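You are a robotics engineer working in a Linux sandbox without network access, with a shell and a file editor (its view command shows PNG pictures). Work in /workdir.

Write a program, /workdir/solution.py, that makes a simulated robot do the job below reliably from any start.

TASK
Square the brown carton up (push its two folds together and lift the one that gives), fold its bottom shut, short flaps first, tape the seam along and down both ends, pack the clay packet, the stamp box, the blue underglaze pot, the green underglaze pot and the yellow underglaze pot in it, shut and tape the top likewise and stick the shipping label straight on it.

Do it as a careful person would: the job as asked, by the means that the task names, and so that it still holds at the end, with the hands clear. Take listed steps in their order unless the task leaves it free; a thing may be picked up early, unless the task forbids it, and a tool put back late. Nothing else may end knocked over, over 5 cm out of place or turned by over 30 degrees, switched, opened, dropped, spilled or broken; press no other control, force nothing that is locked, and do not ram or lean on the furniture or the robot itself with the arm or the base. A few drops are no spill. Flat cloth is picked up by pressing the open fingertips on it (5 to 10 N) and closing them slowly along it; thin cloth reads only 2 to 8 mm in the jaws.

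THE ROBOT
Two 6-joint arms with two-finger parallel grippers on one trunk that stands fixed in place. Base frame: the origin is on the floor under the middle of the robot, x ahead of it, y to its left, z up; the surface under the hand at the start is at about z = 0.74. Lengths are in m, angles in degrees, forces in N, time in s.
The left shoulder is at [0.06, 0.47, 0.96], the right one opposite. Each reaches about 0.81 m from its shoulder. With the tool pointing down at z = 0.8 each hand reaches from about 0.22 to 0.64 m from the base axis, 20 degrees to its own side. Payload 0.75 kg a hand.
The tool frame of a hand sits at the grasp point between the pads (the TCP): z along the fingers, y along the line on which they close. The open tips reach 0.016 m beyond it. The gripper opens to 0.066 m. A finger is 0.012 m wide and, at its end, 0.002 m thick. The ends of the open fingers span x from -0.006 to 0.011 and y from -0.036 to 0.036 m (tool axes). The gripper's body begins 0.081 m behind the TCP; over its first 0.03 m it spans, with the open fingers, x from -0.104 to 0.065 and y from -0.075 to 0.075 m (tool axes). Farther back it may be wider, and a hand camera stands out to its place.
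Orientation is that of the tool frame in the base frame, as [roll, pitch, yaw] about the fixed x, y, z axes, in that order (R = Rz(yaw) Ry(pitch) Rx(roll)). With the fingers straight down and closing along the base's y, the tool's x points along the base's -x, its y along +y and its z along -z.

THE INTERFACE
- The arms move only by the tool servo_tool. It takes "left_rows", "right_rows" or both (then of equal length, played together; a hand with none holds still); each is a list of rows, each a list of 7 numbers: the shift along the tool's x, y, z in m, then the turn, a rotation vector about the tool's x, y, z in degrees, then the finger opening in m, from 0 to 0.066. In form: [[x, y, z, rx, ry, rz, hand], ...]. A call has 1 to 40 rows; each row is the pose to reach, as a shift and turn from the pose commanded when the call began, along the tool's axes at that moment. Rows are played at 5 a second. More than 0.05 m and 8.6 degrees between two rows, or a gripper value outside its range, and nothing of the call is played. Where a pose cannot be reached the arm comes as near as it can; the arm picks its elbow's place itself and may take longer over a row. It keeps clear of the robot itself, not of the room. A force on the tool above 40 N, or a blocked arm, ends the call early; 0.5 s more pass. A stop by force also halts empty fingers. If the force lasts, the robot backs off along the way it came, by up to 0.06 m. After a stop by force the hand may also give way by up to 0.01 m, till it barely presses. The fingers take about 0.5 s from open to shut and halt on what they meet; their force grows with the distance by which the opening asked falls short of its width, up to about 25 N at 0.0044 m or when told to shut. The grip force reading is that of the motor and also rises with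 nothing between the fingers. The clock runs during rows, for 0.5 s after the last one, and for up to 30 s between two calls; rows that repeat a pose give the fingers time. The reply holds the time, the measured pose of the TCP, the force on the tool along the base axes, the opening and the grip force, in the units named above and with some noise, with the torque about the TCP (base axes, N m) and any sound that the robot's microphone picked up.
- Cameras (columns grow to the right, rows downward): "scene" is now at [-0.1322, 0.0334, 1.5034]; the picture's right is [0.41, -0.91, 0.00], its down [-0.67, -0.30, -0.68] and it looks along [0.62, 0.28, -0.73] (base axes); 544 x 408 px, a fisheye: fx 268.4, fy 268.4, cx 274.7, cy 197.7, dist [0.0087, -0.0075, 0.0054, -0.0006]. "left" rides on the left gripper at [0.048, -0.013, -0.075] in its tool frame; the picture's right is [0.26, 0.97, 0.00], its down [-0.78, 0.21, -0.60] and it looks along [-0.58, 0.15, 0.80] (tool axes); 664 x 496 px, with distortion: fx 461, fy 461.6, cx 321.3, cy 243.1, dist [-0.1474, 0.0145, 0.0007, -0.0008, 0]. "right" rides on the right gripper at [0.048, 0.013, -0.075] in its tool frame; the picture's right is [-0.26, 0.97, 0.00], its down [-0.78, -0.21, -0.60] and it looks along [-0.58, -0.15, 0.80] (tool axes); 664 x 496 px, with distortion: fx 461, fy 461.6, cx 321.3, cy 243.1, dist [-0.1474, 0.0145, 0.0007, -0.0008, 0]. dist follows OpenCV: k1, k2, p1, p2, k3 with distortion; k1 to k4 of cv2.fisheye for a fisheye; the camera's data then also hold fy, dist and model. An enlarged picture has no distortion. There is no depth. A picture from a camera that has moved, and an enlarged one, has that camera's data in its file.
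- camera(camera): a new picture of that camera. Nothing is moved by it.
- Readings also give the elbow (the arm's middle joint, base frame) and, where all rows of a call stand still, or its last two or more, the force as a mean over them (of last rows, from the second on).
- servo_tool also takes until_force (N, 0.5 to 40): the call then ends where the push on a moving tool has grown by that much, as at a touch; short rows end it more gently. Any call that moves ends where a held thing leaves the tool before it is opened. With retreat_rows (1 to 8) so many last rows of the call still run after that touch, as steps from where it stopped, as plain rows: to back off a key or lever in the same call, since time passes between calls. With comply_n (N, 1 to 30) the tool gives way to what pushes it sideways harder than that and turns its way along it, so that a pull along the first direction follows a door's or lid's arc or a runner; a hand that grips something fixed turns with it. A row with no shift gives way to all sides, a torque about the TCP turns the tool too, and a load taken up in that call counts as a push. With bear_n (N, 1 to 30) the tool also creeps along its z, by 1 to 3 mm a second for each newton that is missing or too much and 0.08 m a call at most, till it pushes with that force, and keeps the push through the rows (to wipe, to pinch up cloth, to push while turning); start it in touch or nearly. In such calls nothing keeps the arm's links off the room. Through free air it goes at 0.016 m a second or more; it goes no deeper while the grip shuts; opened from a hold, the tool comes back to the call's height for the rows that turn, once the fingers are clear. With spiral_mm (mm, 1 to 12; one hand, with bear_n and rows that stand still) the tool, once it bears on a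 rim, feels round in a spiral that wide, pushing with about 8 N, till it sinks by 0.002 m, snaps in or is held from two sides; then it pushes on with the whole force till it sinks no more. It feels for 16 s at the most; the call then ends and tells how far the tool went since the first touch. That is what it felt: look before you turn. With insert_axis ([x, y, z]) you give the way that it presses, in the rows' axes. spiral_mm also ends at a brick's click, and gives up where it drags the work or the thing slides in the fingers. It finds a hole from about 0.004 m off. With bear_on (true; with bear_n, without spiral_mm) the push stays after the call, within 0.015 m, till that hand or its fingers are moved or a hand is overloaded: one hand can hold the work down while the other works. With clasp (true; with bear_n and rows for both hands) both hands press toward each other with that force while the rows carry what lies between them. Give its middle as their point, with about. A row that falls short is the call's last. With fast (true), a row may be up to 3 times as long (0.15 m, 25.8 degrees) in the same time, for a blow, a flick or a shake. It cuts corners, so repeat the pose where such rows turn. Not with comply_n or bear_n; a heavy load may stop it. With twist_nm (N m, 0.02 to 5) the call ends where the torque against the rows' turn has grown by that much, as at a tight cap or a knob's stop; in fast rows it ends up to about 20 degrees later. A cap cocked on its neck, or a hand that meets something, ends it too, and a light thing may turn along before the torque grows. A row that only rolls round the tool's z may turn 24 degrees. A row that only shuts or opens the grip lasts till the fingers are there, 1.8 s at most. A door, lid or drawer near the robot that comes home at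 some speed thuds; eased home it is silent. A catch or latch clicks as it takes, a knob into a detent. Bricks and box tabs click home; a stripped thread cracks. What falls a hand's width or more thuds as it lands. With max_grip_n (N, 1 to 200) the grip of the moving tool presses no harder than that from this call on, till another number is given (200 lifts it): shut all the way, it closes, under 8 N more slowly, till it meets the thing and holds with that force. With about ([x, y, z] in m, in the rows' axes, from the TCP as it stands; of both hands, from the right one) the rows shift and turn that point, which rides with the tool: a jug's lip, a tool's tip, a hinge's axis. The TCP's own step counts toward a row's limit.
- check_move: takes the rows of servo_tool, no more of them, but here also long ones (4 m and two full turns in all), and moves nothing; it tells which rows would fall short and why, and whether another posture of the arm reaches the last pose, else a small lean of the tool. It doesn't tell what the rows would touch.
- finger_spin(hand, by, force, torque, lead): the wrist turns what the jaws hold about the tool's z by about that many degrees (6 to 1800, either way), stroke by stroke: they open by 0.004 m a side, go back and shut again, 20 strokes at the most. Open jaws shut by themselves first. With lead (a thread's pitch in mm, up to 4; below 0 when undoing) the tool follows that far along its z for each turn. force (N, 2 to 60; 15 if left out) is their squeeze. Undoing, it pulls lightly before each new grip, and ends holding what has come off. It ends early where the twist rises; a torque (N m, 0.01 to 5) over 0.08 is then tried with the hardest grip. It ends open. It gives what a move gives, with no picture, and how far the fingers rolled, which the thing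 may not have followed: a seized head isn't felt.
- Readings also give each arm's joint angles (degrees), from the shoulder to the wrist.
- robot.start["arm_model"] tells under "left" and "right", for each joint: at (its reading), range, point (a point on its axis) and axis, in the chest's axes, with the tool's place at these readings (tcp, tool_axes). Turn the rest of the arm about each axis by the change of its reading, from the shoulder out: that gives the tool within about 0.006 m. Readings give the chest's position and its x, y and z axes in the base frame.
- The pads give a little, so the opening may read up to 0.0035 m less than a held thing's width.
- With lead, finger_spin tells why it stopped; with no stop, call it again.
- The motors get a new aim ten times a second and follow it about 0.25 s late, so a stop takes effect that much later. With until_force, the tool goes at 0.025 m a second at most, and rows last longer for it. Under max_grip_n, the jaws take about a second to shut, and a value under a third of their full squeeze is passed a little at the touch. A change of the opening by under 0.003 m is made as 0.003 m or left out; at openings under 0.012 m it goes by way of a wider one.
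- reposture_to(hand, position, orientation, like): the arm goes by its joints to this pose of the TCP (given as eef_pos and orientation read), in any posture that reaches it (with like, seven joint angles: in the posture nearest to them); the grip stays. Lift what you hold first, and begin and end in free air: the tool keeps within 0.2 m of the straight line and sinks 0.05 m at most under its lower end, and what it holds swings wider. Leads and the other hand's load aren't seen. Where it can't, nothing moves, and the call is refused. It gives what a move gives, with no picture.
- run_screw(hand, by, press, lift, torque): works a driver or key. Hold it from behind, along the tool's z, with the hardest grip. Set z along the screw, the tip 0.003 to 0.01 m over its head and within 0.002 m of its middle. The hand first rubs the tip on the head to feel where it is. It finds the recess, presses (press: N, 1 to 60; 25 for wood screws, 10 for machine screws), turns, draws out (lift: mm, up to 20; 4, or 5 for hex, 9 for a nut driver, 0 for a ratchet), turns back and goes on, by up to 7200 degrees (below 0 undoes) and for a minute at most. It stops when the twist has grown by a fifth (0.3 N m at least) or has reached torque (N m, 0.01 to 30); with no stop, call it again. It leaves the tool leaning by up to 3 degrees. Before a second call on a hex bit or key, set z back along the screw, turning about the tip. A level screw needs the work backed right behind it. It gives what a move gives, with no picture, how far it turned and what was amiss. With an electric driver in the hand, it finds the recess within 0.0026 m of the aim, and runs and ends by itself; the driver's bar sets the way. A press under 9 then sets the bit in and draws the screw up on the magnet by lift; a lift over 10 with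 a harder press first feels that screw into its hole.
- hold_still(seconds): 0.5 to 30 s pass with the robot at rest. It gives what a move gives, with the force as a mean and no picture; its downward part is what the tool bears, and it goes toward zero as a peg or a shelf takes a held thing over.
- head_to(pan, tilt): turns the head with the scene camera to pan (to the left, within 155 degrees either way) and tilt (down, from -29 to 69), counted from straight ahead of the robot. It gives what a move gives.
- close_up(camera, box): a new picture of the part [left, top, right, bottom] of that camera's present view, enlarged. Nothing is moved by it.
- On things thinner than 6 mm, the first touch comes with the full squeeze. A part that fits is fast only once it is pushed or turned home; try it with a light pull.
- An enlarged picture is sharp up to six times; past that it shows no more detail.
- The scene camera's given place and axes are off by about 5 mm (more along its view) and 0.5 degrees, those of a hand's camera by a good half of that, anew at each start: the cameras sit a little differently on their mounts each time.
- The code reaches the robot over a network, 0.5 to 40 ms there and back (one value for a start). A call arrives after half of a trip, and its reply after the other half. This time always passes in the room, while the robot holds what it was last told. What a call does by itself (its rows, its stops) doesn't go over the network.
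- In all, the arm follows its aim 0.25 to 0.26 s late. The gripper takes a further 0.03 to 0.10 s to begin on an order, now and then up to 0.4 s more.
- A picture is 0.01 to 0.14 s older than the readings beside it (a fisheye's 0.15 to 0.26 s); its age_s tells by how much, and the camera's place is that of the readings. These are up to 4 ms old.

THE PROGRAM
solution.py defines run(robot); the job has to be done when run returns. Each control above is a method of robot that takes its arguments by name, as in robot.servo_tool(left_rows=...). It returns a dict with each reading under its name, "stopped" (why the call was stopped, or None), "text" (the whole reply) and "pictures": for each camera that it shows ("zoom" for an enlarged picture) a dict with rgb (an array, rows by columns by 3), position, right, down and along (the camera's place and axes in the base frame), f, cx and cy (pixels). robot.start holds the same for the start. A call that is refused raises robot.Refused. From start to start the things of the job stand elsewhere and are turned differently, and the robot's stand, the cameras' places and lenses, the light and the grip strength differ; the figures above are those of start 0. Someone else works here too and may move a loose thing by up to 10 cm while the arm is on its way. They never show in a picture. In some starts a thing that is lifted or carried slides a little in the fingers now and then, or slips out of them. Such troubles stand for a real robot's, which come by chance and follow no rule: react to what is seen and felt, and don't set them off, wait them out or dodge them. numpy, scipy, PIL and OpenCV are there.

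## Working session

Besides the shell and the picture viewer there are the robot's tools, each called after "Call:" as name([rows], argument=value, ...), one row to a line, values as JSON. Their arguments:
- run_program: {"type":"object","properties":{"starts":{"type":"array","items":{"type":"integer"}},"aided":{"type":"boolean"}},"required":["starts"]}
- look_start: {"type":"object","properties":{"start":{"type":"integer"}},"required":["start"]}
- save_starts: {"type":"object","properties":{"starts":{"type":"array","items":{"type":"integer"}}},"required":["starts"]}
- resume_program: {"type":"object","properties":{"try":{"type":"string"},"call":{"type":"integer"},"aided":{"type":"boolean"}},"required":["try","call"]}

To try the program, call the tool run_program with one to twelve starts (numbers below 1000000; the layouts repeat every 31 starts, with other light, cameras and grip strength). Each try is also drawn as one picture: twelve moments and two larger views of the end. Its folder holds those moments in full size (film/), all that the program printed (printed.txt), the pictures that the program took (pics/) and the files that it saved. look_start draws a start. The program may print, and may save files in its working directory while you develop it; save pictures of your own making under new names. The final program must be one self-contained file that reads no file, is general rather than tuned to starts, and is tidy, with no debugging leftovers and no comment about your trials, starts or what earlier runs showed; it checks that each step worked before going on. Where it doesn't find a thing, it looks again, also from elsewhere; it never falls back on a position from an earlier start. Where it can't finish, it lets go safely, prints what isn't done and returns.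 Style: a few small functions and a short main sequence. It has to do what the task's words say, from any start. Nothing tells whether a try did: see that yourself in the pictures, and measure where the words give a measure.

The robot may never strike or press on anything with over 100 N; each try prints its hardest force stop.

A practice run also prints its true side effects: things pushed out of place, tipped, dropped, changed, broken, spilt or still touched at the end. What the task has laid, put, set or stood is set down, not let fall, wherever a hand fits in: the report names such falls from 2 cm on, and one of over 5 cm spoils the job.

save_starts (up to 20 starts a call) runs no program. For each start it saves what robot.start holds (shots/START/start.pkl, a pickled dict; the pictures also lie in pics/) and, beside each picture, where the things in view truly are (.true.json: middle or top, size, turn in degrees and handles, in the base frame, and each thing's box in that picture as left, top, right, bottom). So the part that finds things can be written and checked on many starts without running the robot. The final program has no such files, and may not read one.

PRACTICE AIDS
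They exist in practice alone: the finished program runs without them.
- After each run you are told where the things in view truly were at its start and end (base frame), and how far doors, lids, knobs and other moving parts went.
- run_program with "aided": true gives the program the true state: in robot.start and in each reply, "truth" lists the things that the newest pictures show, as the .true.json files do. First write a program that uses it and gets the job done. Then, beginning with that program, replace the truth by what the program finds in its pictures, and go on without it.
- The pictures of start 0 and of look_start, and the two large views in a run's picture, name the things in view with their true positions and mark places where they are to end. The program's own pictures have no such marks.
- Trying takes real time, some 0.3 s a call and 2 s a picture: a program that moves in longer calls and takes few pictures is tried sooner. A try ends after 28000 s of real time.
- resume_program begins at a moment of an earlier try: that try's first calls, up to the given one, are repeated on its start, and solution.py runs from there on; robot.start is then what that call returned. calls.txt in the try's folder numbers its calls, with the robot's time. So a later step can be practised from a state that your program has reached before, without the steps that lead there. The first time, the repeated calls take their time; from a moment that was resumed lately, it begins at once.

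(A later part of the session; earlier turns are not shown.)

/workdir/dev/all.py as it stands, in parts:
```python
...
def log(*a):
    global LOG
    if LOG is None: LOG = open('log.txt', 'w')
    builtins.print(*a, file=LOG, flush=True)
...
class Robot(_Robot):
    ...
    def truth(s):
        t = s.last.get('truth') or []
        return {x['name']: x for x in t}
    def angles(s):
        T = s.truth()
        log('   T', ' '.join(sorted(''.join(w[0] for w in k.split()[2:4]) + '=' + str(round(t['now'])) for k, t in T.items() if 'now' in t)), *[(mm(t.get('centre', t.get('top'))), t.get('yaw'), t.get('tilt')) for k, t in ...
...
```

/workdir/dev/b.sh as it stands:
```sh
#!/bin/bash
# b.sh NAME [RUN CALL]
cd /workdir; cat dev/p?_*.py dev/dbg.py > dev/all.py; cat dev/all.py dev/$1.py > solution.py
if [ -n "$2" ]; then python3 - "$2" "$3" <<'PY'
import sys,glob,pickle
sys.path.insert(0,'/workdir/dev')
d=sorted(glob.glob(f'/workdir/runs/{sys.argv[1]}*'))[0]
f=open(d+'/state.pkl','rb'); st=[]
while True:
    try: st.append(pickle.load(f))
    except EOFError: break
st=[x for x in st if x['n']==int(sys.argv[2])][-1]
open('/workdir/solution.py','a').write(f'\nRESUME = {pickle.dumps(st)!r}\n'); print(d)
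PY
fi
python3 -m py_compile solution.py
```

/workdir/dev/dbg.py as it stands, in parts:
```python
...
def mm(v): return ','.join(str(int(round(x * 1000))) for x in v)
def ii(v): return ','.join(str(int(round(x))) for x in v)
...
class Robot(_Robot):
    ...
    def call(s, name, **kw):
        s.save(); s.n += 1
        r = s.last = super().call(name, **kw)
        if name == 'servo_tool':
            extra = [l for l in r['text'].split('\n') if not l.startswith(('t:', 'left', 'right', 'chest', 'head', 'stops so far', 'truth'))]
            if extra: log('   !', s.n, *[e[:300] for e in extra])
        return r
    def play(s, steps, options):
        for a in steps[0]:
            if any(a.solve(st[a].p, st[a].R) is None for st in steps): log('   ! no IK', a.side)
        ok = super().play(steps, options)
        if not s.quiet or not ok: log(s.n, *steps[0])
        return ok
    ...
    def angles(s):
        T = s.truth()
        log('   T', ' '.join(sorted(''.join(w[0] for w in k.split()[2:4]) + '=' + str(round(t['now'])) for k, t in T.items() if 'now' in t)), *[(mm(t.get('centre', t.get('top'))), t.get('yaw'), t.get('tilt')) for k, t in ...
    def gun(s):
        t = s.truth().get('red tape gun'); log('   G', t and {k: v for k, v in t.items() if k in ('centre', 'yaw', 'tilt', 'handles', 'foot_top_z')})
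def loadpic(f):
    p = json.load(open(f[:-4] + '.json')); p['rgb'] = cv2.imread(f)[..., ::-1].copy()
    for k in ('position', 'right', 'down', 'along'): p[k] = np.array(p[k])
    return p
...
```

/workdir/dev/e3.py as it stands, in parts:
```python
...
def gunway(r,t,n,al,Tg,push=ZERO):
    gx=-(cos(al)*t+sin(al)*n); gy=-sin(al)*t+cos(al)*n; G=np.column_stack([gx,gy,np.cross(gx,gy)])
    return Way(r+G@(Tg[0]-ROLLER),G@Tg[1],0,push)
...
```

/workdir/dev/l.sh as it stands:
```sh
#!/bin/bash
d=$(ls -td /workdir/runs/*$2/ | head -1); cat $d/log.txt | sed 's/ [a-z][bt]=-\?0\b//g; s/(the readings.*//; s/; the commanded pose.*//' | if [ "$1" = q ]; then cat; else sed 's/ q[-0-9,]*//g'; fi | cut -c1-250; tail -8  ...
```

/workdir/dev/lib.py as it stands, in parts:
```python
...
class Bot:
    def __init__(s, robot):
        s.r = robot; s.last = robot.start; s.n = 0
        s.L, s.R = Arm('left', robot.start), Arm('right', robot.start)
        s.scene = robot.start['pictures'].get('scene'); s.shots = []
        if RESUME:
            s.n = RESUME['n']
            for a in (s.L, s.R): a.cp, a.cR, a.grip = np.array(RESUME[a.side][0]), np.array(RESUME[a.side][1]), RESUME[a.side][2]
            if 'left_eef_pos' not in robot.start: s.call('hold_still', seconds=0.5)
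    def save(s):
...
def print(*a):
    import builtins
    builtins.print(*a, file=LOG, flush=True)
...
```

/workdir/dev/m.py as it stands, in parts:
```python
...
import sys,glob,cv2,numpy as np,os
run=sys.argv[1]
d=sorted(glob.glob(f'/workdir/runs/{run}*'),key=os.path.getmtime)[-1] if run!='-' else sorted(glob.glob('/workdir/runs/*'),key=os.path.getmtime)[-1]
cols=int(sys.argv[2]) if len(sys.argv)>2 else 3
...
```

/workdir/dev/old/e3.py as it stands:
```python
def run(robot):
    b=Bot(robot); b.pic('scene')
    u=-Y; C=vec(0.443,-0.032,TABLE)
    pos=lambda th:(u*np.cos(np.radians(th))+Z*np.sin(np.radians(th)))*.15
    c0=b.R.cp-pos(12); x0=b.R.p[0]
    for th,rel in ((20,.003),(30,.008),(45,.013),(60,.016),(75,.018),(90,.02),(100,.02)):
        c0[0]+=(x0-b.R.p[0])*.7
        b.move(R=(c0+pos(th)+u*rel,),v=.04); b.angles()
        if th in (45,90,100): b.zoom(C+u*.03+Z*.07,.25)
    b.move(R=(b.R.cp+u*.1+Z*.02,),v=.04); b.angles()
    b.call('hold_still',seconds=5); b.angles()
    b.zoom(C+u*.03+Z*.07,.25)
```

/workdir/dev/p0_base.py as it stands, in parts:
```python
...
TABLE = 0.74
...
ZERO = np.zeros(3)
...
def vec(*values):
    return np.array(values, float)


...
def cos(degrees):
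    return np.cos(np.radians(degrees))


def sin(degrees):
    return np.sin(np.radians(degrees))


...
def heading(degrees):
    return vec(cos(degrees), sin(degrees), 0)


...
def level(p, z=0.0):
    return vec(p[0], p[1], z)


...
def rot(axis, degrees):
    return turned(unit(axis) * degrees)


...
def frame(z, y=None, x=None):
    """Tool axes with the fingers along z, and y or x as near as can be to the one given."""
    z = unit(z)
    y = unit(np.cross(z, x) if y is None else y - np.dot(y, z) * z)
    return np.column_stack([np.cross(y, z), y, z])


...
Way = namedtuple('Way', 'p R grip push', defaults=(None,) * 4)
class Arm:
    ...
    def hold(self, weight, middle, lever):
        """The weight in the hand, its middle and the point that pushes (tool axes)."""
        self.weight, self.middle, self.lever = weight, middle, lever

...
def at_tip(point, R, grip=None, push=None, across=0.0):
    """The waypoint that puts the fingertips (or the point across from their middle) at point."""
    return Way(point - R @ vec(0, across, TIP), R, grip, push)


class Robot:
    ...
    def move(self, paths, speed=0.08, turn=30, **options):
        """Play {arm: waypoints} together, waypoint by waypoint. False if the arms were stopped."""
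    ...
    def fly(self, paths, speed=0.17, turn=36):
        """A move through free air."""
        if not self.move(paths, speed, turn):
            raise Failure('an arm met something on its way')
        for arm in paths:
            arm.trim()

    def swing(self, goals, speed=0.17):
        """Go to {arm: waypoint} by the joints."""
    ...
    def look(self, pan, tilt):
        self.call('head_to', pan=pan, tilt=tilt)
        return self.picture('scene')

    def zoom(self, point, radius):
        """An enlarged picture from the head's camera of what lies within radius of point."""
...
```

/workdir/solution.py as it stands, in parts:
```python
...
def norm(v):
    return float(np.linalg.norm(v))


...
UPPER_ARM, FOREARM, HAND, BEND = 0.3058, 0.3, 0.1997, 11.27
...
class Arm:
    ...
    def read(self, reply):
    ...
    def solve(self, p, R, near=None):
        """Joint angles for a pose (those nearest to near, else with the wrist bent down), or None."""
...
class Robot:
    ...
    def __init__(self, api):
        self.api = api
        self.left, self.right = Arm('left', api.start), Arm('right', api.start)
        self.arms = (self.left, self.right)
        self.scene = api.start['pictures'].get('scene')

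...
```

View /workdir/tmp/m.png

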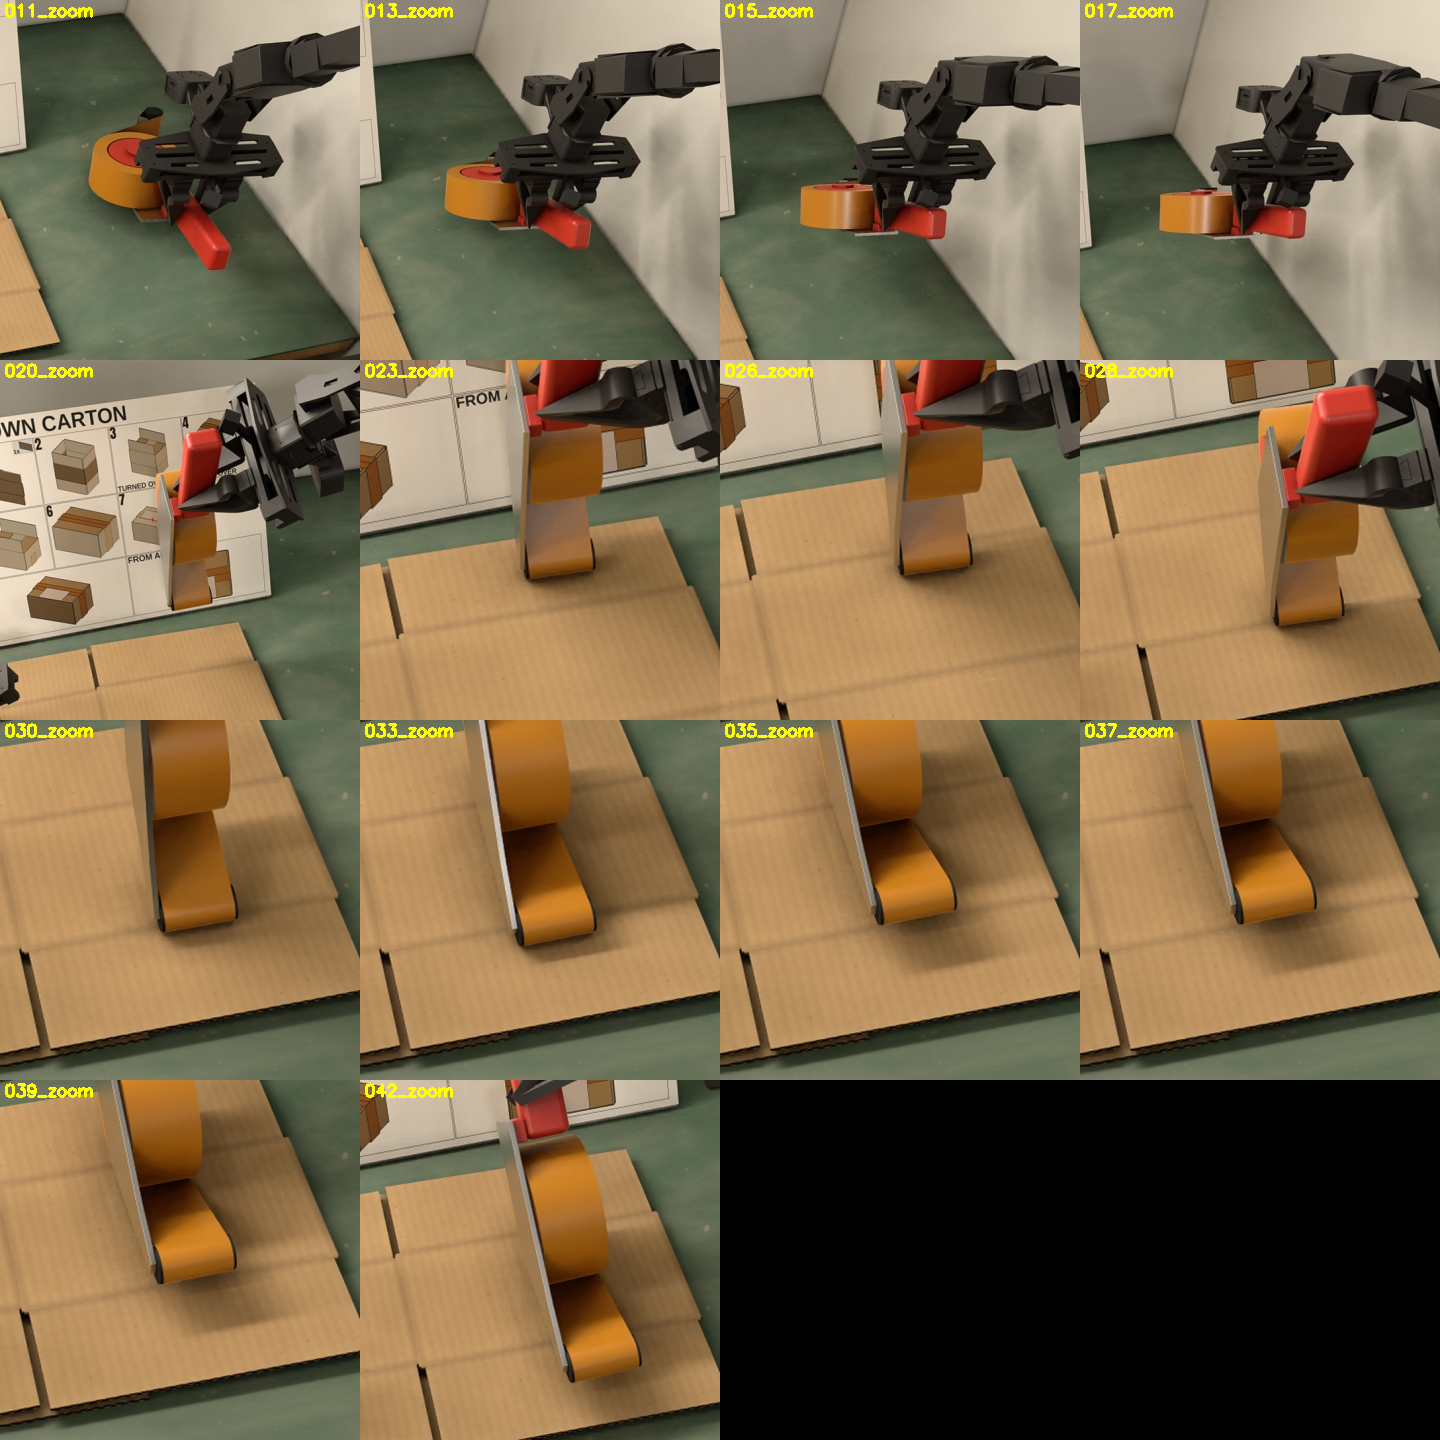

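```bash
cd /workdir
cat > dev/p2_moves.py <<'EOF'


# ---------------------------------------------------------------- clasping the carton

LENGTH, WIDTH, HEIGHT, FLAP, BOARD = 0.22, 0.15, 0.104, 0.075, 0.0035


def clasp_ways(bot, centre, axis, camera, half, tilts, force):
    """Both hands on opposite walls, cameras toward camera, each tilted away from that side."""
    ways = {}
    for arm, tilt in zip(bot.arms, tilts):
        out = axis * arm.sign
        R = frame(camera * sin(tilt) - out * cos(tilt), x=camera)
        ways[arm] = at_tip(centre + out * (half + max(0.006 * sin(tilt), -0.011 * sin(tilt))), R, 0.056, -out * force)
    return ways


def together(steps):
    return {arm: [step[arm] for step in steps] for arm in steps[0]}


def shifted(ways, shift):
    return {arm: way._replace(p=way.p + shift) for arm, way in ways.items()}
EOF
cat > dev/e4.py <<'EOF'
def main(b):
    L,R=b.arms
    for a in b.arms: a.hold(0,ZERO,ZERO)
    b.fly({R:Way(R.goal.p+Z*.05,push=ZERO)}); b.look(-12,48)
    c=vec(.444,-.171,.818); a=heading(87); h=.114
    W=lambda h,F=0:clasp_ways(b,c,a,-Z,h,(35,35),F)
    b.fly({R:Way(R.goal.p-Y*.1+Z*.02)})
    b.swing(shifted(W(h+.04),Z*.12)); b.fly(W(h+.025)); b.move(W(h,7),.04); b.angles(); b.zoom(c,.3)
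    steps=[]
    end=vec(.42,-.12,TABLE+.131)
    for s in np.linspace(0,1,7):
        G=rot(Z,48*s)@rot(a,90*s); e=35*(1-s)
        steps.append(clasp_ways(b,c+(level(end,.905)-c)*min(1,s*3+.2),G@a,G@-Z,h,(e,e-30*s),7))
    b.move(together(steps)); b.angles(); b.zoom(end,.3)
    W=lambda h,F=0:clasp_ways(b,end,G@a,G@-Z,h,(0,-30),F)
    b.move(W(h,7),.04); b.angles(); b.move(W(h+.03),.05); b.angles()
    b.fly(shifted(W(h+.05),Z*.18)); b.zoom(end+Z*.03,.2); log(*[(k,t.get('centre'),t.get('size'),t.get('yaw')) for k,t in b.truth().items() if 'carton' in k],sep='\n') if 0 else [log(k,t.get('centre'),t.get('size'),t.get('yaw'),t.get('foot_top_z')) for k,t in b.truth().items() if 'carton' in k]
EOF
dev/b.sh e4 021 39
```

```text
/workdir/runs/021_start22
```

Call:
resume_program(try="runs/021_start22", call=39, aided=true)

```text
start 22: the program crashed; ended at 66 s after 0 calls; force stops 2, the hardest at 41 N; side effects: carton back is still touched; picture: runs/023_start22/film.png
truly, at the start (base frame, m): brown carton middle [0.429, -0.042, 0.742], turned -90.0 degrees; clay packet middle [0.393, 0.279, 0.759], turned 7.0 degrees; brown carton inside top [0.38, -0.042, 0.818], turned -90.0 degrees; stamp box middle [0.492, 0.137, 0.756], turned -51.0 degrees; blue underglaze pot middle [0.34, 0.128, 0.763], turned -78.0 degrees; green underglaze pot middle [0.501, 0.263, 0.763], turned 10.0 degrees; yellow underglaze pot middle [0.318, 0.215, 0.763], turned 116.0 degrees; shipping label middle [0.613, 0.182, 0.815], turned -79.0 degrees; brown carton left bottom flap middle [0.339, -0.007, 0.748], turned to 0.0 degrees (shut 90.0, open 0.0); brown carton front bottom flap middle [0.335, -0.042, 0.742], turned to 0.0 degrees (shut 90.0, open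 0.0); label feeder middle [0.639, 0.186, 0.777], turned -79.0 degrees; brown carton left wall middle [0.429, -0.007, 0.748], turned to 2.0 degrees (shut 90.0, open 0.0); brown carton back bottom flap middle [0.335, -0.192, 0.751], turned to 0.0 degrees (shut 90.0, open 0.0); brown carton left top flap middle [0.519, -0.007, 0.748], turned to 0.0 degrees (shut 90.0, open 0.0); brown carton back wall middle [0.429, -0.192, 0.751], turned to 178.0 degrees (shut 90.0, open 0.0); middle mould piece middle [0.5, 0.579, 0.779], turned -85.0 degrees
truly, at the end (base frame, m): brown carton middle [0.444, -0.171, 0.742], turned -93.0 degrees; clay packet middle [0.393, 0.279, 0.759], turned 7.0 degrees; stamp box middle [0.492, 0.137, 0.756], turned -51.0 degrees; blue underglaze pot middle [0.34, 0.128, 0.763], turned -78.0 degrees; green underglaze pot middle [0.501, 0.263, 0.763], turned 10.0 degrees; yellow underglaze pot middle [0.318, 0.215, 0.763], turned 116.0 degrees; shipping label middle [0.613, 0.182, 0.815], turned -79.0 degrees; brown carton back wall middle [0.444, -0.172, 0.895], turned to 90.4 degrees (shut 90.0, open 0.0); brown carton right wall middle [0.439, -0.283, 0.819], turned to 89.6 degrees (shut 90.0, open 0.0); brown carton back bottom flap middle [0.35, -0.168, 0.895], turned to 0.1 degrees (shut 90.0, open 0.0); brown carton right bottom flap middle [0.349, -0.279, 0.818], turned to -0.0 degrees (shut 90.0, open 0.0); brown carton back top flap middle [0.537, -0.176, 0.895], turned to 0.1 degrees (shut 90.0, open 0.0); brown carton front bottom flap middle [0.35, -0.167, 0.742], turned to 0.7 degrees (shut 90.0, open 0.0); brown carton left wall middle [0.449, -0.06, 0.819], turned to 89.6 degrees (shut 90.0, open 0.0); brown carton front top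 flap middle [0.537, -0.175, 0.742], turned to 0.4 degrees (shut 90.0, open 0.0); brown carton left bottom flap middle [0.359, -0.056, 0.819], turned to 0.0 degrees (shut 90.0, open 0.0)
truly, parts that move: brown carton left bottom flap turns from 90 (shut) to 0 (open) degrees: 0 at the start, 0 to 0 on the way, 0 at the end; brown carton front bottom flap turns from 90 (shut) to 0 (open) degrees: 0 at the start, 0 to 0.7 on the way, 0.7 at the end; brown carton left wall turns from 90 (shut) to 0 (open) degrees: 2 at the start, 2 to 135.1 on the way, 89.6 at the end; brown carton back bottom flap turns from 90 (shut) to 0 (open) degrees: 0 at the start, 0 to 0.1 on the way, 0.1 at the end; brown carton left top flap turns from 90 (shut) to 0 (open) degrees: 0 at the start, 0 to 0.1 on the way, 0.1 at the end; brown carton back wall turns from 90 (shut) to 0 (open) degrees: 178 at the start, 45 to 178 on the way, 90.4 at the end; brown carton back top flap turns from 90 (shut) to 0 (open) degrees: 0 at the start, 0 to 0.1 on the way, 0.1 at the end; brown carton front top flap turns from 90 (shut) to 0 (open) degrees: 0 at the start, 0 to 1.4 on the way, 0.4 at the end
Traceback (most recent call last):
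  File "solution.py", line 374, in run
    b = Robot(api)
  File "solution.py", line 341, in __init__
    for a in s.arms: a.__dict__.update(st[a.side]); a.goal = Way(*a.goal)
                                          ^^^^^^
AttributeError: 'Arm' object has no attribute 'side'
```

```bash
cd /workdir; dev/l.sh q | head -48; python3 dev/m.py - 3 400
```

```text
  File "solution.py", line 374, in run
    b = Robot(api)
  File "solution.py", line 341, in __init__
    for a in s.arms: a.__dict__.update(st[a.side]); a.goal = Way(*a.goal)
                                          ^^^^^^
AttributeError: 'Arm' object has no attribute 'side'cat: /workdir/runs/023_start22//log.txt: No such file or directory
Traceback (most recent call last):
  File "/workdir/dev/m.py", line 21, in <module>
    H=max(i.shape[0] for i in ims)
ValueError: max() iterable argument is empty
```

View /workdir/tmp/m.png

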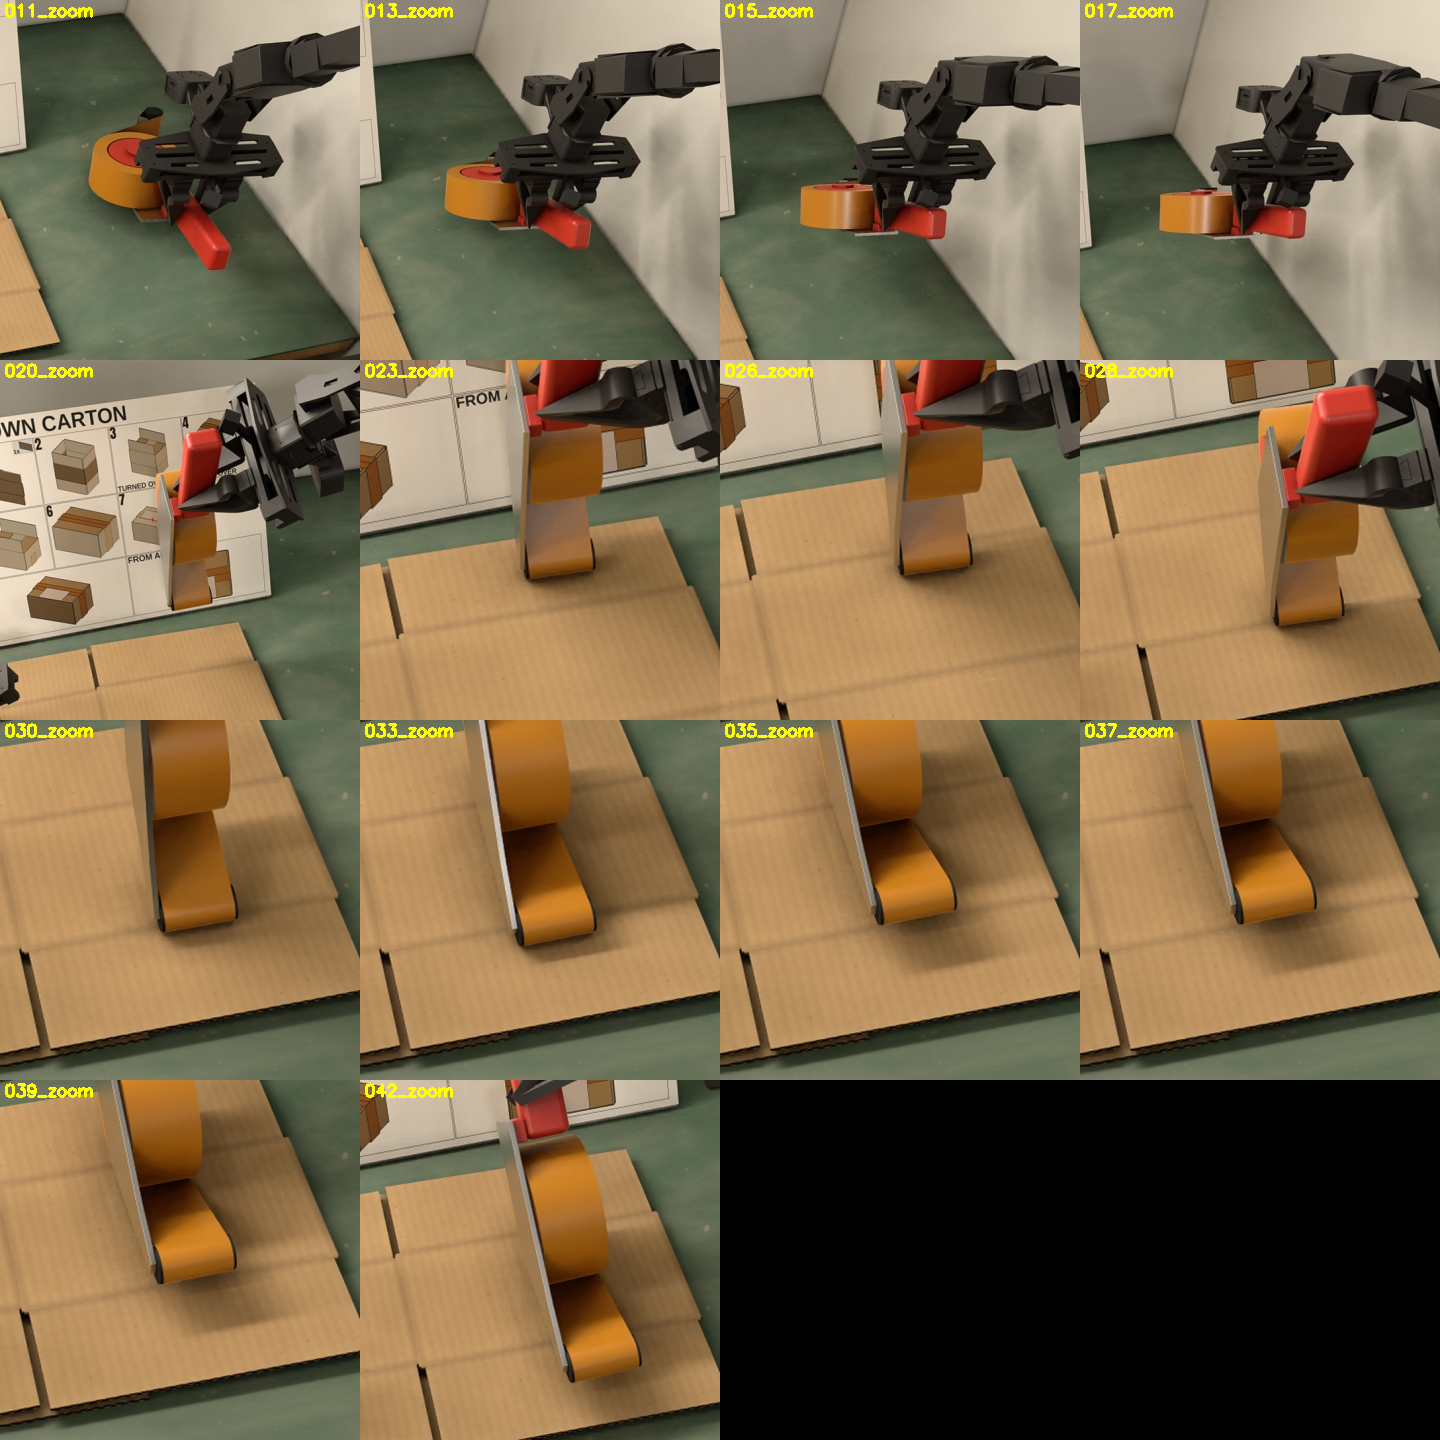

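```bash
cd /workdir; python3 - <<'EOF'
s=open('dev/dbg.py').read()
s=s.replace("for a in s.arms: a.__dict__.update(st[a.side]); a.goal = Way(*a.goal)","for a, k in zip(s.arms, ('left', 'right')): a.hold(0, ZERO, ZERO); a.__dict__.update(st[k]); a.goal = Way(*a.goal)")
s=s.replace("""            if any(a.solve(st[a].p, st[a].R) is None for st in steps): log('   ! no IK', a.side)
""","""            q = a.goal_q
            for i, st in enumerate(steps):
                q2 = a.solve(st[a].p, st[a].R, q)
                if q2 is None: log('   ! no IK', s.n + 1, a.side, i, mm(st[a].p), 'd', round(norm(st[a].p - st[a].R @ Z * HAND - a.shoulder), 3)); break
                if np.abs(q2 - q).max() > 40: log('   ! jump', s.n + 1, a.side, i, ii(q), ii(q2))
                q = q2
""")
s=s.replace("def loadpic","""    def parts(s, word='carton'):
        for k, t in s.truth().items():
            if word in k: log('   P', k, *[t[x] for x in ('centre', 'top', 'size', 'yaw', 'tilt', 'now', 'foot_top_z') if x in t])
def loadpic""")
s=s.replace("sorted(''.join(w[0] for w in k.split()[2:4]) + '='","sorted(''.join(w[0] for w in k.split()[2:4]) + '='")
open('dev/dbg.py','w').write(s)
s=open('dev/m.py').read()
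s=s.replace("run=sys.argv[1]","run=sys.argv[1]\ncv2.imwrite('/workdir/tmp/m.png',np.zeros((8,8,3),np.uint8))")
open('dev/m.py','w').write(s)
EOF
cat > dev/mock.py <<'EOF'
# kinematic dry run of solution.py: mock.py [START] [q]
import sys,os,pickle,runpy,numpy as np
from scipy.spatial.transform import Rotation as Ro
os.chdir('/workdir/tmp'); g=runpy.run_path('/workdir/solution.py')
class Api:
    def __init__(s):
        s.start=pickle.load(open(f'/workdir/shots/{sys.argv[1] if len(sys.argv)>1 else 22}/start.pkl','rb'))
        s.k={k:g['Arm'](k,s.start) for k in('left','right')}
        s.c={k:(a.p,a.R) for k,a in s.k.items()}; s.w={k:.066 for k in s.k}
        if g.get('RESUME'):
            st=pickle.loads(g['RESUME'])
            for k in s.k: s.c[k]=st[k]['command']; s.k[k].q=st[k]['q']
    def reply(s):
        r=dict(stopped=None,text='',pictures={k:s.start['pictures'][k if k!='zoom' else 'scene'] for k in('scene','left','right','zoom')})
        for k,(p,R) in s.c.items():
            q=s.k[k].solve(p,R,s.k[k].q); s.k[k].q=s.k[k].q if q is None else q
            r.update({k+'_eef_pos':p,k+'_orientation':Ro.from_matrix(R).as_euler('xyz',degrees=True),k+'_contact_force':np.zeros(3),k+'_width':s.w[k],k+'_joint angles':np.insert(s.k[k].q,2,0)})
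        return r
    def servo_tool(s,**kw):
        for k in s.k:
            rows=kw.get(k+'_rows')
            if rows:
                assert len(rows)<=40,len(rows); a=np.array([[0]*7]+rows,float); assert a[1:,6].min()>=0 and a[:,6].max()<=.066
                assert np.linalg.norm(np.diff(a[:,:3],axis=0),axis=1).max()<=.05
                Q=Ro.from_rotvec(a[:,3:6],degrees=True); m=np.degrees((Q[:-1].inv()*Q[1:]).magnitude()).max(); assert m<=8.6,m
                p,R=s.c[k]; s.c[k]=(p+R@a[-1,:3],R@Q[-1].as_matrix()); s.w[k]=a[-1,6]
        return s.reply()
    def __getattr__(s,n): return lambda **kw:s.reply()
g['run'](Api())
t=open('log.txt').read().split('\n')
print('\n'.join(l for l in t if l.startswith(('   !','FAIL')) or (len(sys.argv)>2 and l[:1].isdigit())))
EOF
dev/b.sh e4 021 39; python3 dev/mock.py 22 q | sed 's/ e[-0-9,]* r[-0-9,]* f[-0-9,]*//g'
```

```text
/workdir/runs/021_start22
   ! 40 
40 R p432,-253,970 w40 q14,9,105,42,62,-95 |
   ! 43 
43 R p429,-353,983 w40 q-1,6,106,40,73,-105 |
   ! 44 
44 L p453,-4,950 w56 q38,36,74,61,50,-89 | R p432,-341,938 w56 q-5,14,114,60,72,-122 |
   ! 45 
45 L p451,-16,827 w56 q39,49,75,73,44,-106 | R p434,-323,826 w56 q-3,30,116,69,61,-141 |
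   ! 46 
46 L p432,-57,832 w56 q43,52,69,71,43,-100 | R p435,-287,830 w56 q3,30,116,72,60,-139 |
   ! jump 48 left 20 55,33,117,169,58,-107 58,34,117,-5,-59,74
   ! 48 
48 L p336,-27,910 w56 q70,37,112,29,-63,76 | R p496,-199,911 w56 q9,51,78,84,97,-40 |
   ! 50 
50 L p335,-28,877 w56 q70,42,111,28,-66,79 | R p496,-199,869 w56 q9,57,76,84,96,-43 |
   ! 51 
51 L p305,-5,878 w56 q73,39,118,30,-70,80 | R p532,-245,872 w56 q4,60,69,83,99,-39 |
   ! 52 
52 L p293,7,1062 w56 q74,8,121,41,-48,60 | R p545,-259,1062 w56 q2,42,63,87,102,-16 |
```

```bash
cd /workdir; sed -i 's/(e,e-30\*s)/(35,e-30*s)/; s/(0,-30)/(35,-30)/' dev/e4.py; sed -i "s/b.zoom(end+Z\*.03,.2); log.*/b.zoom(end+Z*.03,.2); b.parts()/" dev/e4.py
sed -i "s/not l.startswith(('t:'/l and not l.startswith(('t:'/" dev/dbg.py
cat > dev/k.sh <<'EOF'
#!/bin/bash
# build + mock: k.sh NAME [RUN CALL]; Q=q for all lines, S=start
cd /workdir; dev/b.sh $@ && python3 dev/mock.py ${S:-22} $Q 2>&1 | sed 's/ e[-0-9,]* r[-0-9,]* f[-0-9,]*//g' | tail -${N:-30}
EOF
chmod +x dev/k.sh; dev/k.sh e4 021 39
```

```text
/workdir/runs/021_start22
```

Call:
resume_program(try="runs/021_start22", call=39, aided=true)

```text
start 22: the program ran to its end; ended at 86 s after 14 calls; force stops 0; side effects: none; picture: runs/024_start22/film.png
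truly, at the start (base frame, m): brown carton middle [0.429, -0.042, 0.742], turned -90.0 degrees; clay packet middle [0.393, 0.279, 0.759], turned 7.0 degrees; brown carton inside top [0.38, -0.042, 0.818], turned -90.0 degrees; stamp box middle [0.492, 0.137, 0.756], turned -51.0 degrees; blue underglaze pot middle [0.34, 0.128, 0.763], turned -78.0 degrees; green underglaze pot middle [0.501, 0.263, 0.763], turned 10.0 degrees; yellow underglaze pot middle [0.318, 0.215, 0.763], turned 116.0 degrees; shipping label middle [0.613, 0.182, 0.815], turned -79.0 degrees; brown carton left bottom flap middle [0.339, -0.007, 0.748], turned to 0.0 degrees (shut 90.0, open 0.0); brown carton front bottom flap middle [0.335, -0.042, 0.742], turned to 0.0 degrees (shut 90.0, open 0.0); label feeder middle [0.639, 0.186, 0.777], turned -79.0 degrees; brown carton left wall middle [0.429, -0.007, 0.748], turned to 2.0 degrees (shut 90.0, open 0.0); brown carton back bottom flap middle [0.335, -0.192, 0.751], turned to 0.0 degrees (shut 90.0, open 0.0); brown carton left top flap middle [0.519, -0.007, 0.748], turned to 0.0 degrees (shut 90.0, open 0.0); brown carton back wall middle [0.429, -0.192, 0.751], turned to 178.0 degrees (shut 90.0, open 0.0); middle mould piece middle [0.5, 0.579, 0.779], turned -85.0 degrees
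truly, at the end (base frame, m): brown carton middle [0.408, -0.139, 0.742], turned -51.0 degrees; clay packet middle [0.393, 0.279, 0.759], turned 7.0 degrees; stamp box middle [0.492, 0.137, 0.756], turned -51.0 degrees; blue underglaze pot middle [0.34, 0.128, 0.763], turned -78.0 degrees; green underglaze pot middle [0.501, 0.263, 0.763], turned 10.0 degrees; yellow underglaze pot middle [0.318, 0.215, 0.763], turned 116.0 degrees; shipping label middle [0.613, 0.182, 0.815], turned -79.0 degrees; brown carton left wall middle [0.336, -0.051, 0.819], turned to 91.2 degrees (shut 90.0, open 0.0); brown carton back wall middle [0.406, -0.137, 0.895], turned to 88.8 degrees (shut 90.0, open 0.0); brown carton right wall middle [0.477, -0.225, 0.819], turned to 91.2 degrees (shut 90.0, open 0.0); brown carton left top flap middle [0.406, 0.006, 0.819], turned to 0.1 degrees (shut 90.0, open 0.0); brown carton right top flap middle [0.547, -0.168, 0.819], turned to -0.0 degrees (shut 90.0, open 0.0); brown carton back top flap middle [0.479, -0.077, 0.895], turned to 0.1 degrees (shut 90.0, open 0.0); brown carton left bottom flap middle [0.267, -0.108, 0.819], turned to 0.0 degrees (shut 90.0, open 0.0); brown carton back bottom flap middle [0.333, -0.196, 0.895], turned to 0.1 degrees (shut 90.0, open 0.0); brown carton right bottom flap middle [0.408, -0.281, 0.819], turned to -0.0 degrees (shut 90.0, open 0.0)
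truly, parts that move: brown carton left bottom flap turns from 90 (shut) to 0 (open) degrees: 0 at the start, 0 to 0 on the way, 0 at the end; brown carton front bottom flap turns from 90 (shut) to 0 (open) degrees: 0 at the start, 0 to 0.7 on the way, 0.7 at the end; brown carton left wall turns from 90 (shut) to 0 (open) degrees: 2 at the start, 2 to 97 on the way, 91.2 at the end; brown carton back bottom flap turns from 90 (shut) to 0 (open) degrees: 0 at the start, 0 to 0.1 on the way, 0.1 at the end; brown carton left top flap turns from 90 (shut) to 0 (open) degrees: 0 at the start, 0 to 0.1 on the way, 0.1 at the end; brown carton back wall turns from 90 (shut) to 0 (open) degrees: 178 at the start, 83.1 to 178 on the way, 88.8 at the end; brown carton right wall turns from 90 (shut) to 0 (open) degrees: 89.6 at the start, 86.2 to 97 on the way, 91.2 at the end; brown carton right bottom flap turns from 90 (shut) to 0 (open) degrees: -0 at the start, -0 to -0 on the way, -0 at the end
```

```bash
cd /workdir; dev/l.sh q | head -48; python3 dev/m.py - 3 400
```

```text
40 R p427,-257,963 e-2,-5,2 r0,0,0 f0,1,-2 w40 q14,9,106,42,62,-96 |
43 R p430,-354,982 e1,-2,1 r0,0,0 f1,1,-3 w40 q-1,6,106,40,73,-105 |
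44 L p452,32,940 e0,33,-8 r-1,0,0 f-5,4,1 w56 q34,33,82,65,51,-96 | R p435,-340,948 e0,1,1 r0,0,0 f0,0,2 w56 q-5,13,113,59,72,-122 |
45 L p453,-11,826 e1,5,-1 r0,0,-1 f-5,4,2 w56 q38,49,75,73,45,-106 | R p438,-324,830 e2,2,2 r0,0,0 f0,0,2 w56 q-3,30,116,69,62,-140 |
46 L p442,-48,828 e-9,-8,1 r0,0,-1 f-5,10,2 w56 q42,52,70,71,43,-101 | R p436,-298,825 e-2,3,-2 r0,0,0 f-1,-6,1 w56 q2,30,116,71,59,-140 |
   T bw=94 fb=1 lw=86 rw=86 ('444,-172,742', -95.0, 0)
48 L p343,-20,911 e9,1,6 r-1,0,1 f-1,2,3 w56 q50,37,112,147,64,-74 | R p501,-211,899 e-8,9,-6 r0,1,1 f3,-3,-1 w56 q8,53,78,84,97,-40 |
   T bw=85 lw=95 rw=95 ('407,-139,742', -51.0, 0)
50 L p343,-21,880 e8,1,9 r-1,-1,1 f-4,9,5 w56 q50,42,111,149,68,-77 | R p502,-210,872 e-7,10,2 r0,0,1 f-2,-4,5 w56 q8,56,77,84,96,-44 |
   T bw=83 lw=97 rw=97 ('408,-139,742', -51.0, 0)
51 L p314,0,869 e1,0,-2 r0,0,0 f3,-4,-4 w56 q52,41,118,150,71,-80 | R p530,-243,869 e0,-2,-2 r0,0,0 f-6,-1,2 w56 q4,60,69,83,98,-39 |
   T bw=88 lw=92 rw=92 ('408,-139,742', -51.0, 0)
52 L p296,16,1049 e-3,1,-2 r0,0,1 f1,1,-3 w56 q52,8,123,142,49,-63 | R p545,-256,1044 e1,-1,-7 r-1,1,0 f0,1,-2 w56 q2,44,64,86,102,-17 |
   P brown carton [0.408, -0.139, 0.742] [0.22, 0.111, 0.004] -51.0 0 [0.74, 0.743]
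   P brown carton left wall [0.336, -0.051, 0.819] 91.2
   P brown carton back wall [0.406, -0.137, 0.895] 88.8
   P brown carton right wall [0.477, -0.225, 0.819] 91.2
   P brown carton left top flap [0.406, 0.006, 0.819] 0.1
   P brown carton right top flap [0.547, -0.168, 0.819] -0.0
   P brown carton back top flap [0.479, -0.077, 0.895] 0.1
   P brown carton left bottom flap [0.267, -0.108, 0.819] 0.0
   P brown carton back bottom flap [0.333, -0.196, 0.895] 0.1
   P brown carton right bottom flap [0.408, -0.281, 0.819] -0.0
/workdir/runs/024_start22 3
```

View /workdir/tmp/m.png

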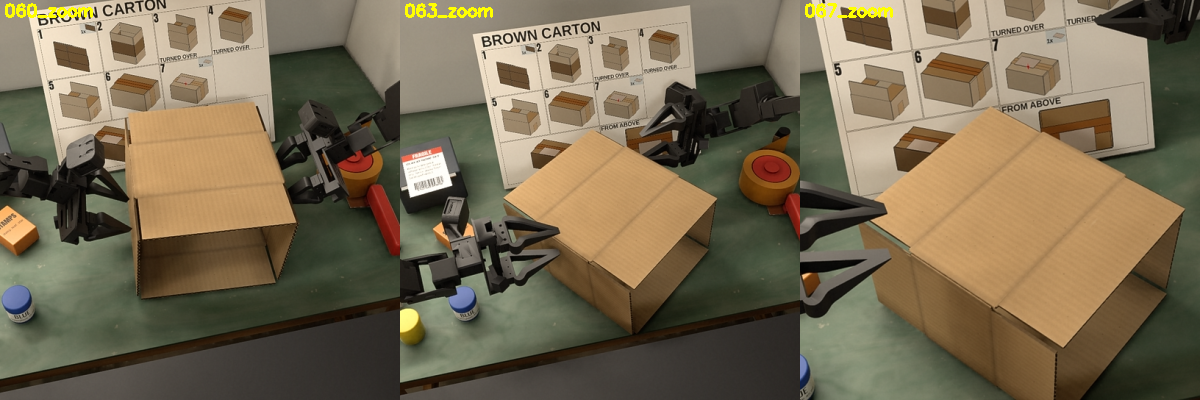

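```bash
cd /workdir; cat > dev/e4.py <<'EOF'
def main(b):
    L,R=b.arms
    b.fly({R:Way(R.goal.p+Z*.05,push=ZERO)}); b.look(-12,48)
    c=vec(.444,-.171,.818); a=heading(87); h=.114
    W=lambda h,F=0:clasp_ways(b,c,a,-Z,h,(35,35),F)
    b.fly({R:Way(R.goal.p-Y*.1+Z*.02)})
    b.swing(shifted(W(h+.04),Z*.12)); b.fly(W(h+.025)); b.move(W(h,12),.04); b.angles()
    dl,dr=[np.dot(x.p-x.goal.p,a) for x in b.arms]; h+=(dl-dr)/2; c=c+a*(dl+dr)/2; log('h',h); F=15
    b.move(W(h,F)); b.angles()
    steps=[]
    end=vec(.42,-.12,TABLE+.131)
    for s in np.linspace(0,1,7):
        G=rot(Z,48*s)@rot(a,90*s); e=35*(1-s)
        steps.append(clasp_ways(b,c+(level(end,.905)-c)*min(1,s*3+.2),G@a,G@-Z,h,(35,e-30*s),F))
    b.move(together(steps[:2])); b.angles(); b.move(together(steps[2:4])); b.angles();b.move(together(steps[4:])); b.angles(); b.zoom(end,.3)
    W=lambda h,F=0:clasp_ways(b,end,G@a,G@-Z,h,(35,-30),F)
    b.move(W(h,F),.04); b.angles(); b.move(W(h+.03),.05); b.angles()
    b.fly(shifted(W(h+.05),Z*.18)); b.zoom(end+Z*.03,.2); b.parts()
EOF
dev/k.sh e4 021 39
```

```text
/workdir/runs/021_start22
```

Call:
resume_program(try="runs/021_start22", call=39, aided=true)

```text
start 22: the program ran to its end; ended at 88 s after 16 calls; force stops 0; side effects: none; picture: runs/025_start22/film.png
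truly, at the start (base frame, m): brown carton middle [0.429, -0.042, 0.742], turned -90.0 degrees; clay packet middle [0.393, 0.279, 0.759], turned 7.0 degrees; brown carton inside top [0.38, -0.042, 0.818], turned -90.0 degrees; stamp box middle [0.492, 0.137, 0.756], turned -51.0 degrees; blue underglaze pot middle [0.34, 0.128, 0.763], turned -78.0 degrees; green underglaze pot middle [0.501, 0.263, 0.763], turned 10.0 degrees; yellow underglaze pot middle [0.318, 0.215, 0.763], turned 116.0 degrees; shipping label middle [0.613, 0.182, 0.815], turned -79.0 degrees; brown carton left bottom flap middle [0.339, -0.007, 0.748], turned to 0.0 degrees (shut 90.0, open 0.0); brown carton front bottom flap middle [0.335, -0.042, 0.742], turned to 0.0 degrees (shut 90.0, open 0.0); label feeder middle [0.639, 0.186, 0.777], turned -79.0 degrees; brown carton left wall middle [0.429, -0.007, 0.748], turned to 2.0 degrees (shut 90.0, open 0.0); brown carton back bottom flap middle [0.335, -0.192, 0.751], turned to 0.0 degrees (shut 90.0, open 0.0); brown carton left top flap middle [0.519, -0.007, 0.748], turned to 0.0 degrees (shut 90.0, open 0.0); brown carton back wall middle [0.429, -0.192, 0.751], turned to 178.0 degrees (shut 90.0, open 0.0); middle mould piece middle [0.5, 0.579, 0.779], turned -85.0 degrees
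truly, at the end (base frame, m): brown carton middle [0.425, -0.054, 0.742], turned -52.0 degrees; clay packet middle [0.393, 0.279, 0.759], turned 7.0 degrees; stamp box middle [0.487, 0.153, 0.756], turned -69.0 degrees; blue underglaze pot middle [0.34, 0.128, 0.763], turned -78.0 degrees; green underglaze pot middle [0.501, 0.263, 0.763], turned 10.0 degrees; yellow underglaze pot middle [0.318, 0.215, 0.763], turned 116.0 degrees; shipping label middle [0.613, 0.182, 0.815], turned -79.0 degrees; brown carton left bottom flap middle [0.306, -0.049, 0.811], turned to 0.7 degrees (shut 90.0, open 0.0); brown carton back wall middle [0.467, -0.106, 0.88], turned to 116.6 degrees (shut 90.0, open 0.0); brown carton back bottom flap middle [0.393, -0.165, 0.88], turned to 0.1 degrees (shut 90.0, open 0.0); brown carton left wall middle [0.376, 0.007, 0.812], turned to 63.4 degrees (shut 90.0, open 0.0); brown carton right wall middle [0.515, -0.168, 0.81], turned to 63.4 degrees (shut 90.0, open 0.0); brown carton right bottom flap middle [0.445, -0.224, 0.81], turned to -0.0 degrees (shut 90.0, open 0.0); brown carton back top flap middle [0.54, -0.048, 0.88], turned to 0.1 degrees (shut 90.0, open 0.0); brown carton left top flap middle [0.447, 0.063, 0.812], turned to 0.1 degrees (shut 90.0, open 0.0); leaflet middle [0.704, -0.16, 0.873], turned -88.0 degrees
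truly, parts that move: brown carton left bottom flap turns from 90 (shut) to 0 (open) degrees: 0 at the start, 0 to 1.2 on the way, 0.7 at the end; brown carton front bottom flap turns from 90 (shut) to 0 (open) degrees: 0 at the start, 0 to 0.7 on the way, 0.6 at the end; brown carton left wall turns from 90 (shut) to 0 (open) degrees: 2 at the start, 2 to 89.6 on the way, 63.4 at the end; brown carton back bottom flap turns from 90 (shut) to 0 (open) degrees: 0 at the start, 0 to 0.1 on the way, 0.1 at the end; brown carton left top flap turns from 90 (shut) to 0 (open) degrees: 0 at the start, 0 to 0.1 on the way, 0.1 at the end; brown carton back wall turns from 90 (shut) to 0 (open) degrees: 178 at the start, 90.4 to 178 on the way, 116.6 at the end; brown carton right wall turns from 90 (shut) to 0 (open) degrees: 89.6 at the start, 23.5 to 89.6 on the way, 63.4 at the end; brown carton right bottom flap turns from 90 (shut) to 0 (open) degrees: -0 at the start, -0 to -0 on the way, -0 at the end
```

```bash
cd /workdir; dev/l.sh | tail -n +4 | head -48; python3 dev/m.py - 3 400
```

```text
45 L p453,-10,827 e1,5,0 r0,0,0 f-4,4,2 w56 | R p437,-325,829 e1,2,2 r0,0,0 f0,-1,2 w56 |
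46 L p434,-58,833 e-17,-17,6 r-1,0,-2 f-4,7,2 w56 | R p432,-287,826 e-5,15,-1 r0,0,1 f-2,-3,0 w56 |
   T bw=121 fb=1 lw=59 rw=59 ('446,-162,768', -93.0, 14)
h 0.09767679754620114
47 L p432,-73,832 e-18,-14,5 r-1,0,-2 f-8,20,5 w56 | R p436,-279,829 e-2,8,2 r1,0,0 f-4,-15,3 w56 |
   T bw=136 fb=1 lb=1 lw=44 rw=44 ('455,-159,777', -94.0, 19)
48 L p393,-46,893 e-26,-24,5 r-1,0,-3 f5,-3,-3 w56 | R p422,-224,885 e-17,26,0 r0,0,3 f-4,-2,1 w56 |
   T bw=144 fb=1 lb=1 lw=36 rw=36 ('431,-104,799', -90.0, 32) ('381,-64,864', -90.0, None)
49 L p378,-24,922 e-7,-13,10 r-2,-1,-1 f5,-3,-1 w56 | R p437,-193,901 e-24,33,-5 r0,0,5 f-5,-2,2 w56 |
   T bw=142 fb=1 lb=1 lw=38 rw=38 ('430,-79,807', -78.0, 37) ('372,-43,869', -78.0, None)
50 L p369,-26,918 e23,6,12 r-1,-1,3 f1,0,3 w56 | R p467,-173,894 e-30,36,-11 r-1,2,6 f6,0,-5 w56 |
   T bw=146 fb=1 lb=1 lw=34 rw=34 ('430,-54,810', -51.0, 39) ('361,-48,870', -51.0, None)
52 L p368,-29,886 e23,4,15 r-2,-1,3 f-3,4,4 w56 | R p467,-173,865 e-30,36,-6 r-1,1,6 f-3,-4,2 w56 |
   T bw=157 fb=1 lb=1 lw=24 rw=24 ('418,-37,799', -52.0, 32) ('354,-36,864', -52.0, None)
53 L p325,-11,868 e1,0,-2 r0,0,0 f2,-2,-4 w56 | R p519,-230,868 e1,-1,-3 r0,0,0 f-6,1,2 w56 |
   T bw=117 fb=1 lb=1 lw=63 rw=63 ('425,-54,742', -52.0, 0)
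54 L p310,6,1049 e0,3,-2 r0,0,0 f0,1,-2 w56 | R p533,-244,1043 e1,-1,-8 r0,1,0 f0,0,-3 w56 |
   P brown carton [0.425, -0.054, 0.742] [0.22, 0.111, 0.004] -52.0 0 [0.74, 0.743]
   P brown carton left bottom flap [0.306, -0.049, 0.811] 0.7
   P brown carton back wall [0.467, -0.106, 0.88] 116.6
   P brown carton back bottom flap [0.393, -0.165, 0.88] 0.1
   P brown carton left wall [0.376, 0.007, 0.812] 63.4
   P brown carton right wall [0.515, -0.168, 0.81] 63.4
   P brown carton right bottom flap [0.445, -0.224, 0.81] -0.0
   P brown carton back top flap [0.54, -0.048, 0.88] 0.1
   P brown carton left top flap [0.447, 0.063, 0.812] 0.1
/workdir/runs/025_start22 3
```

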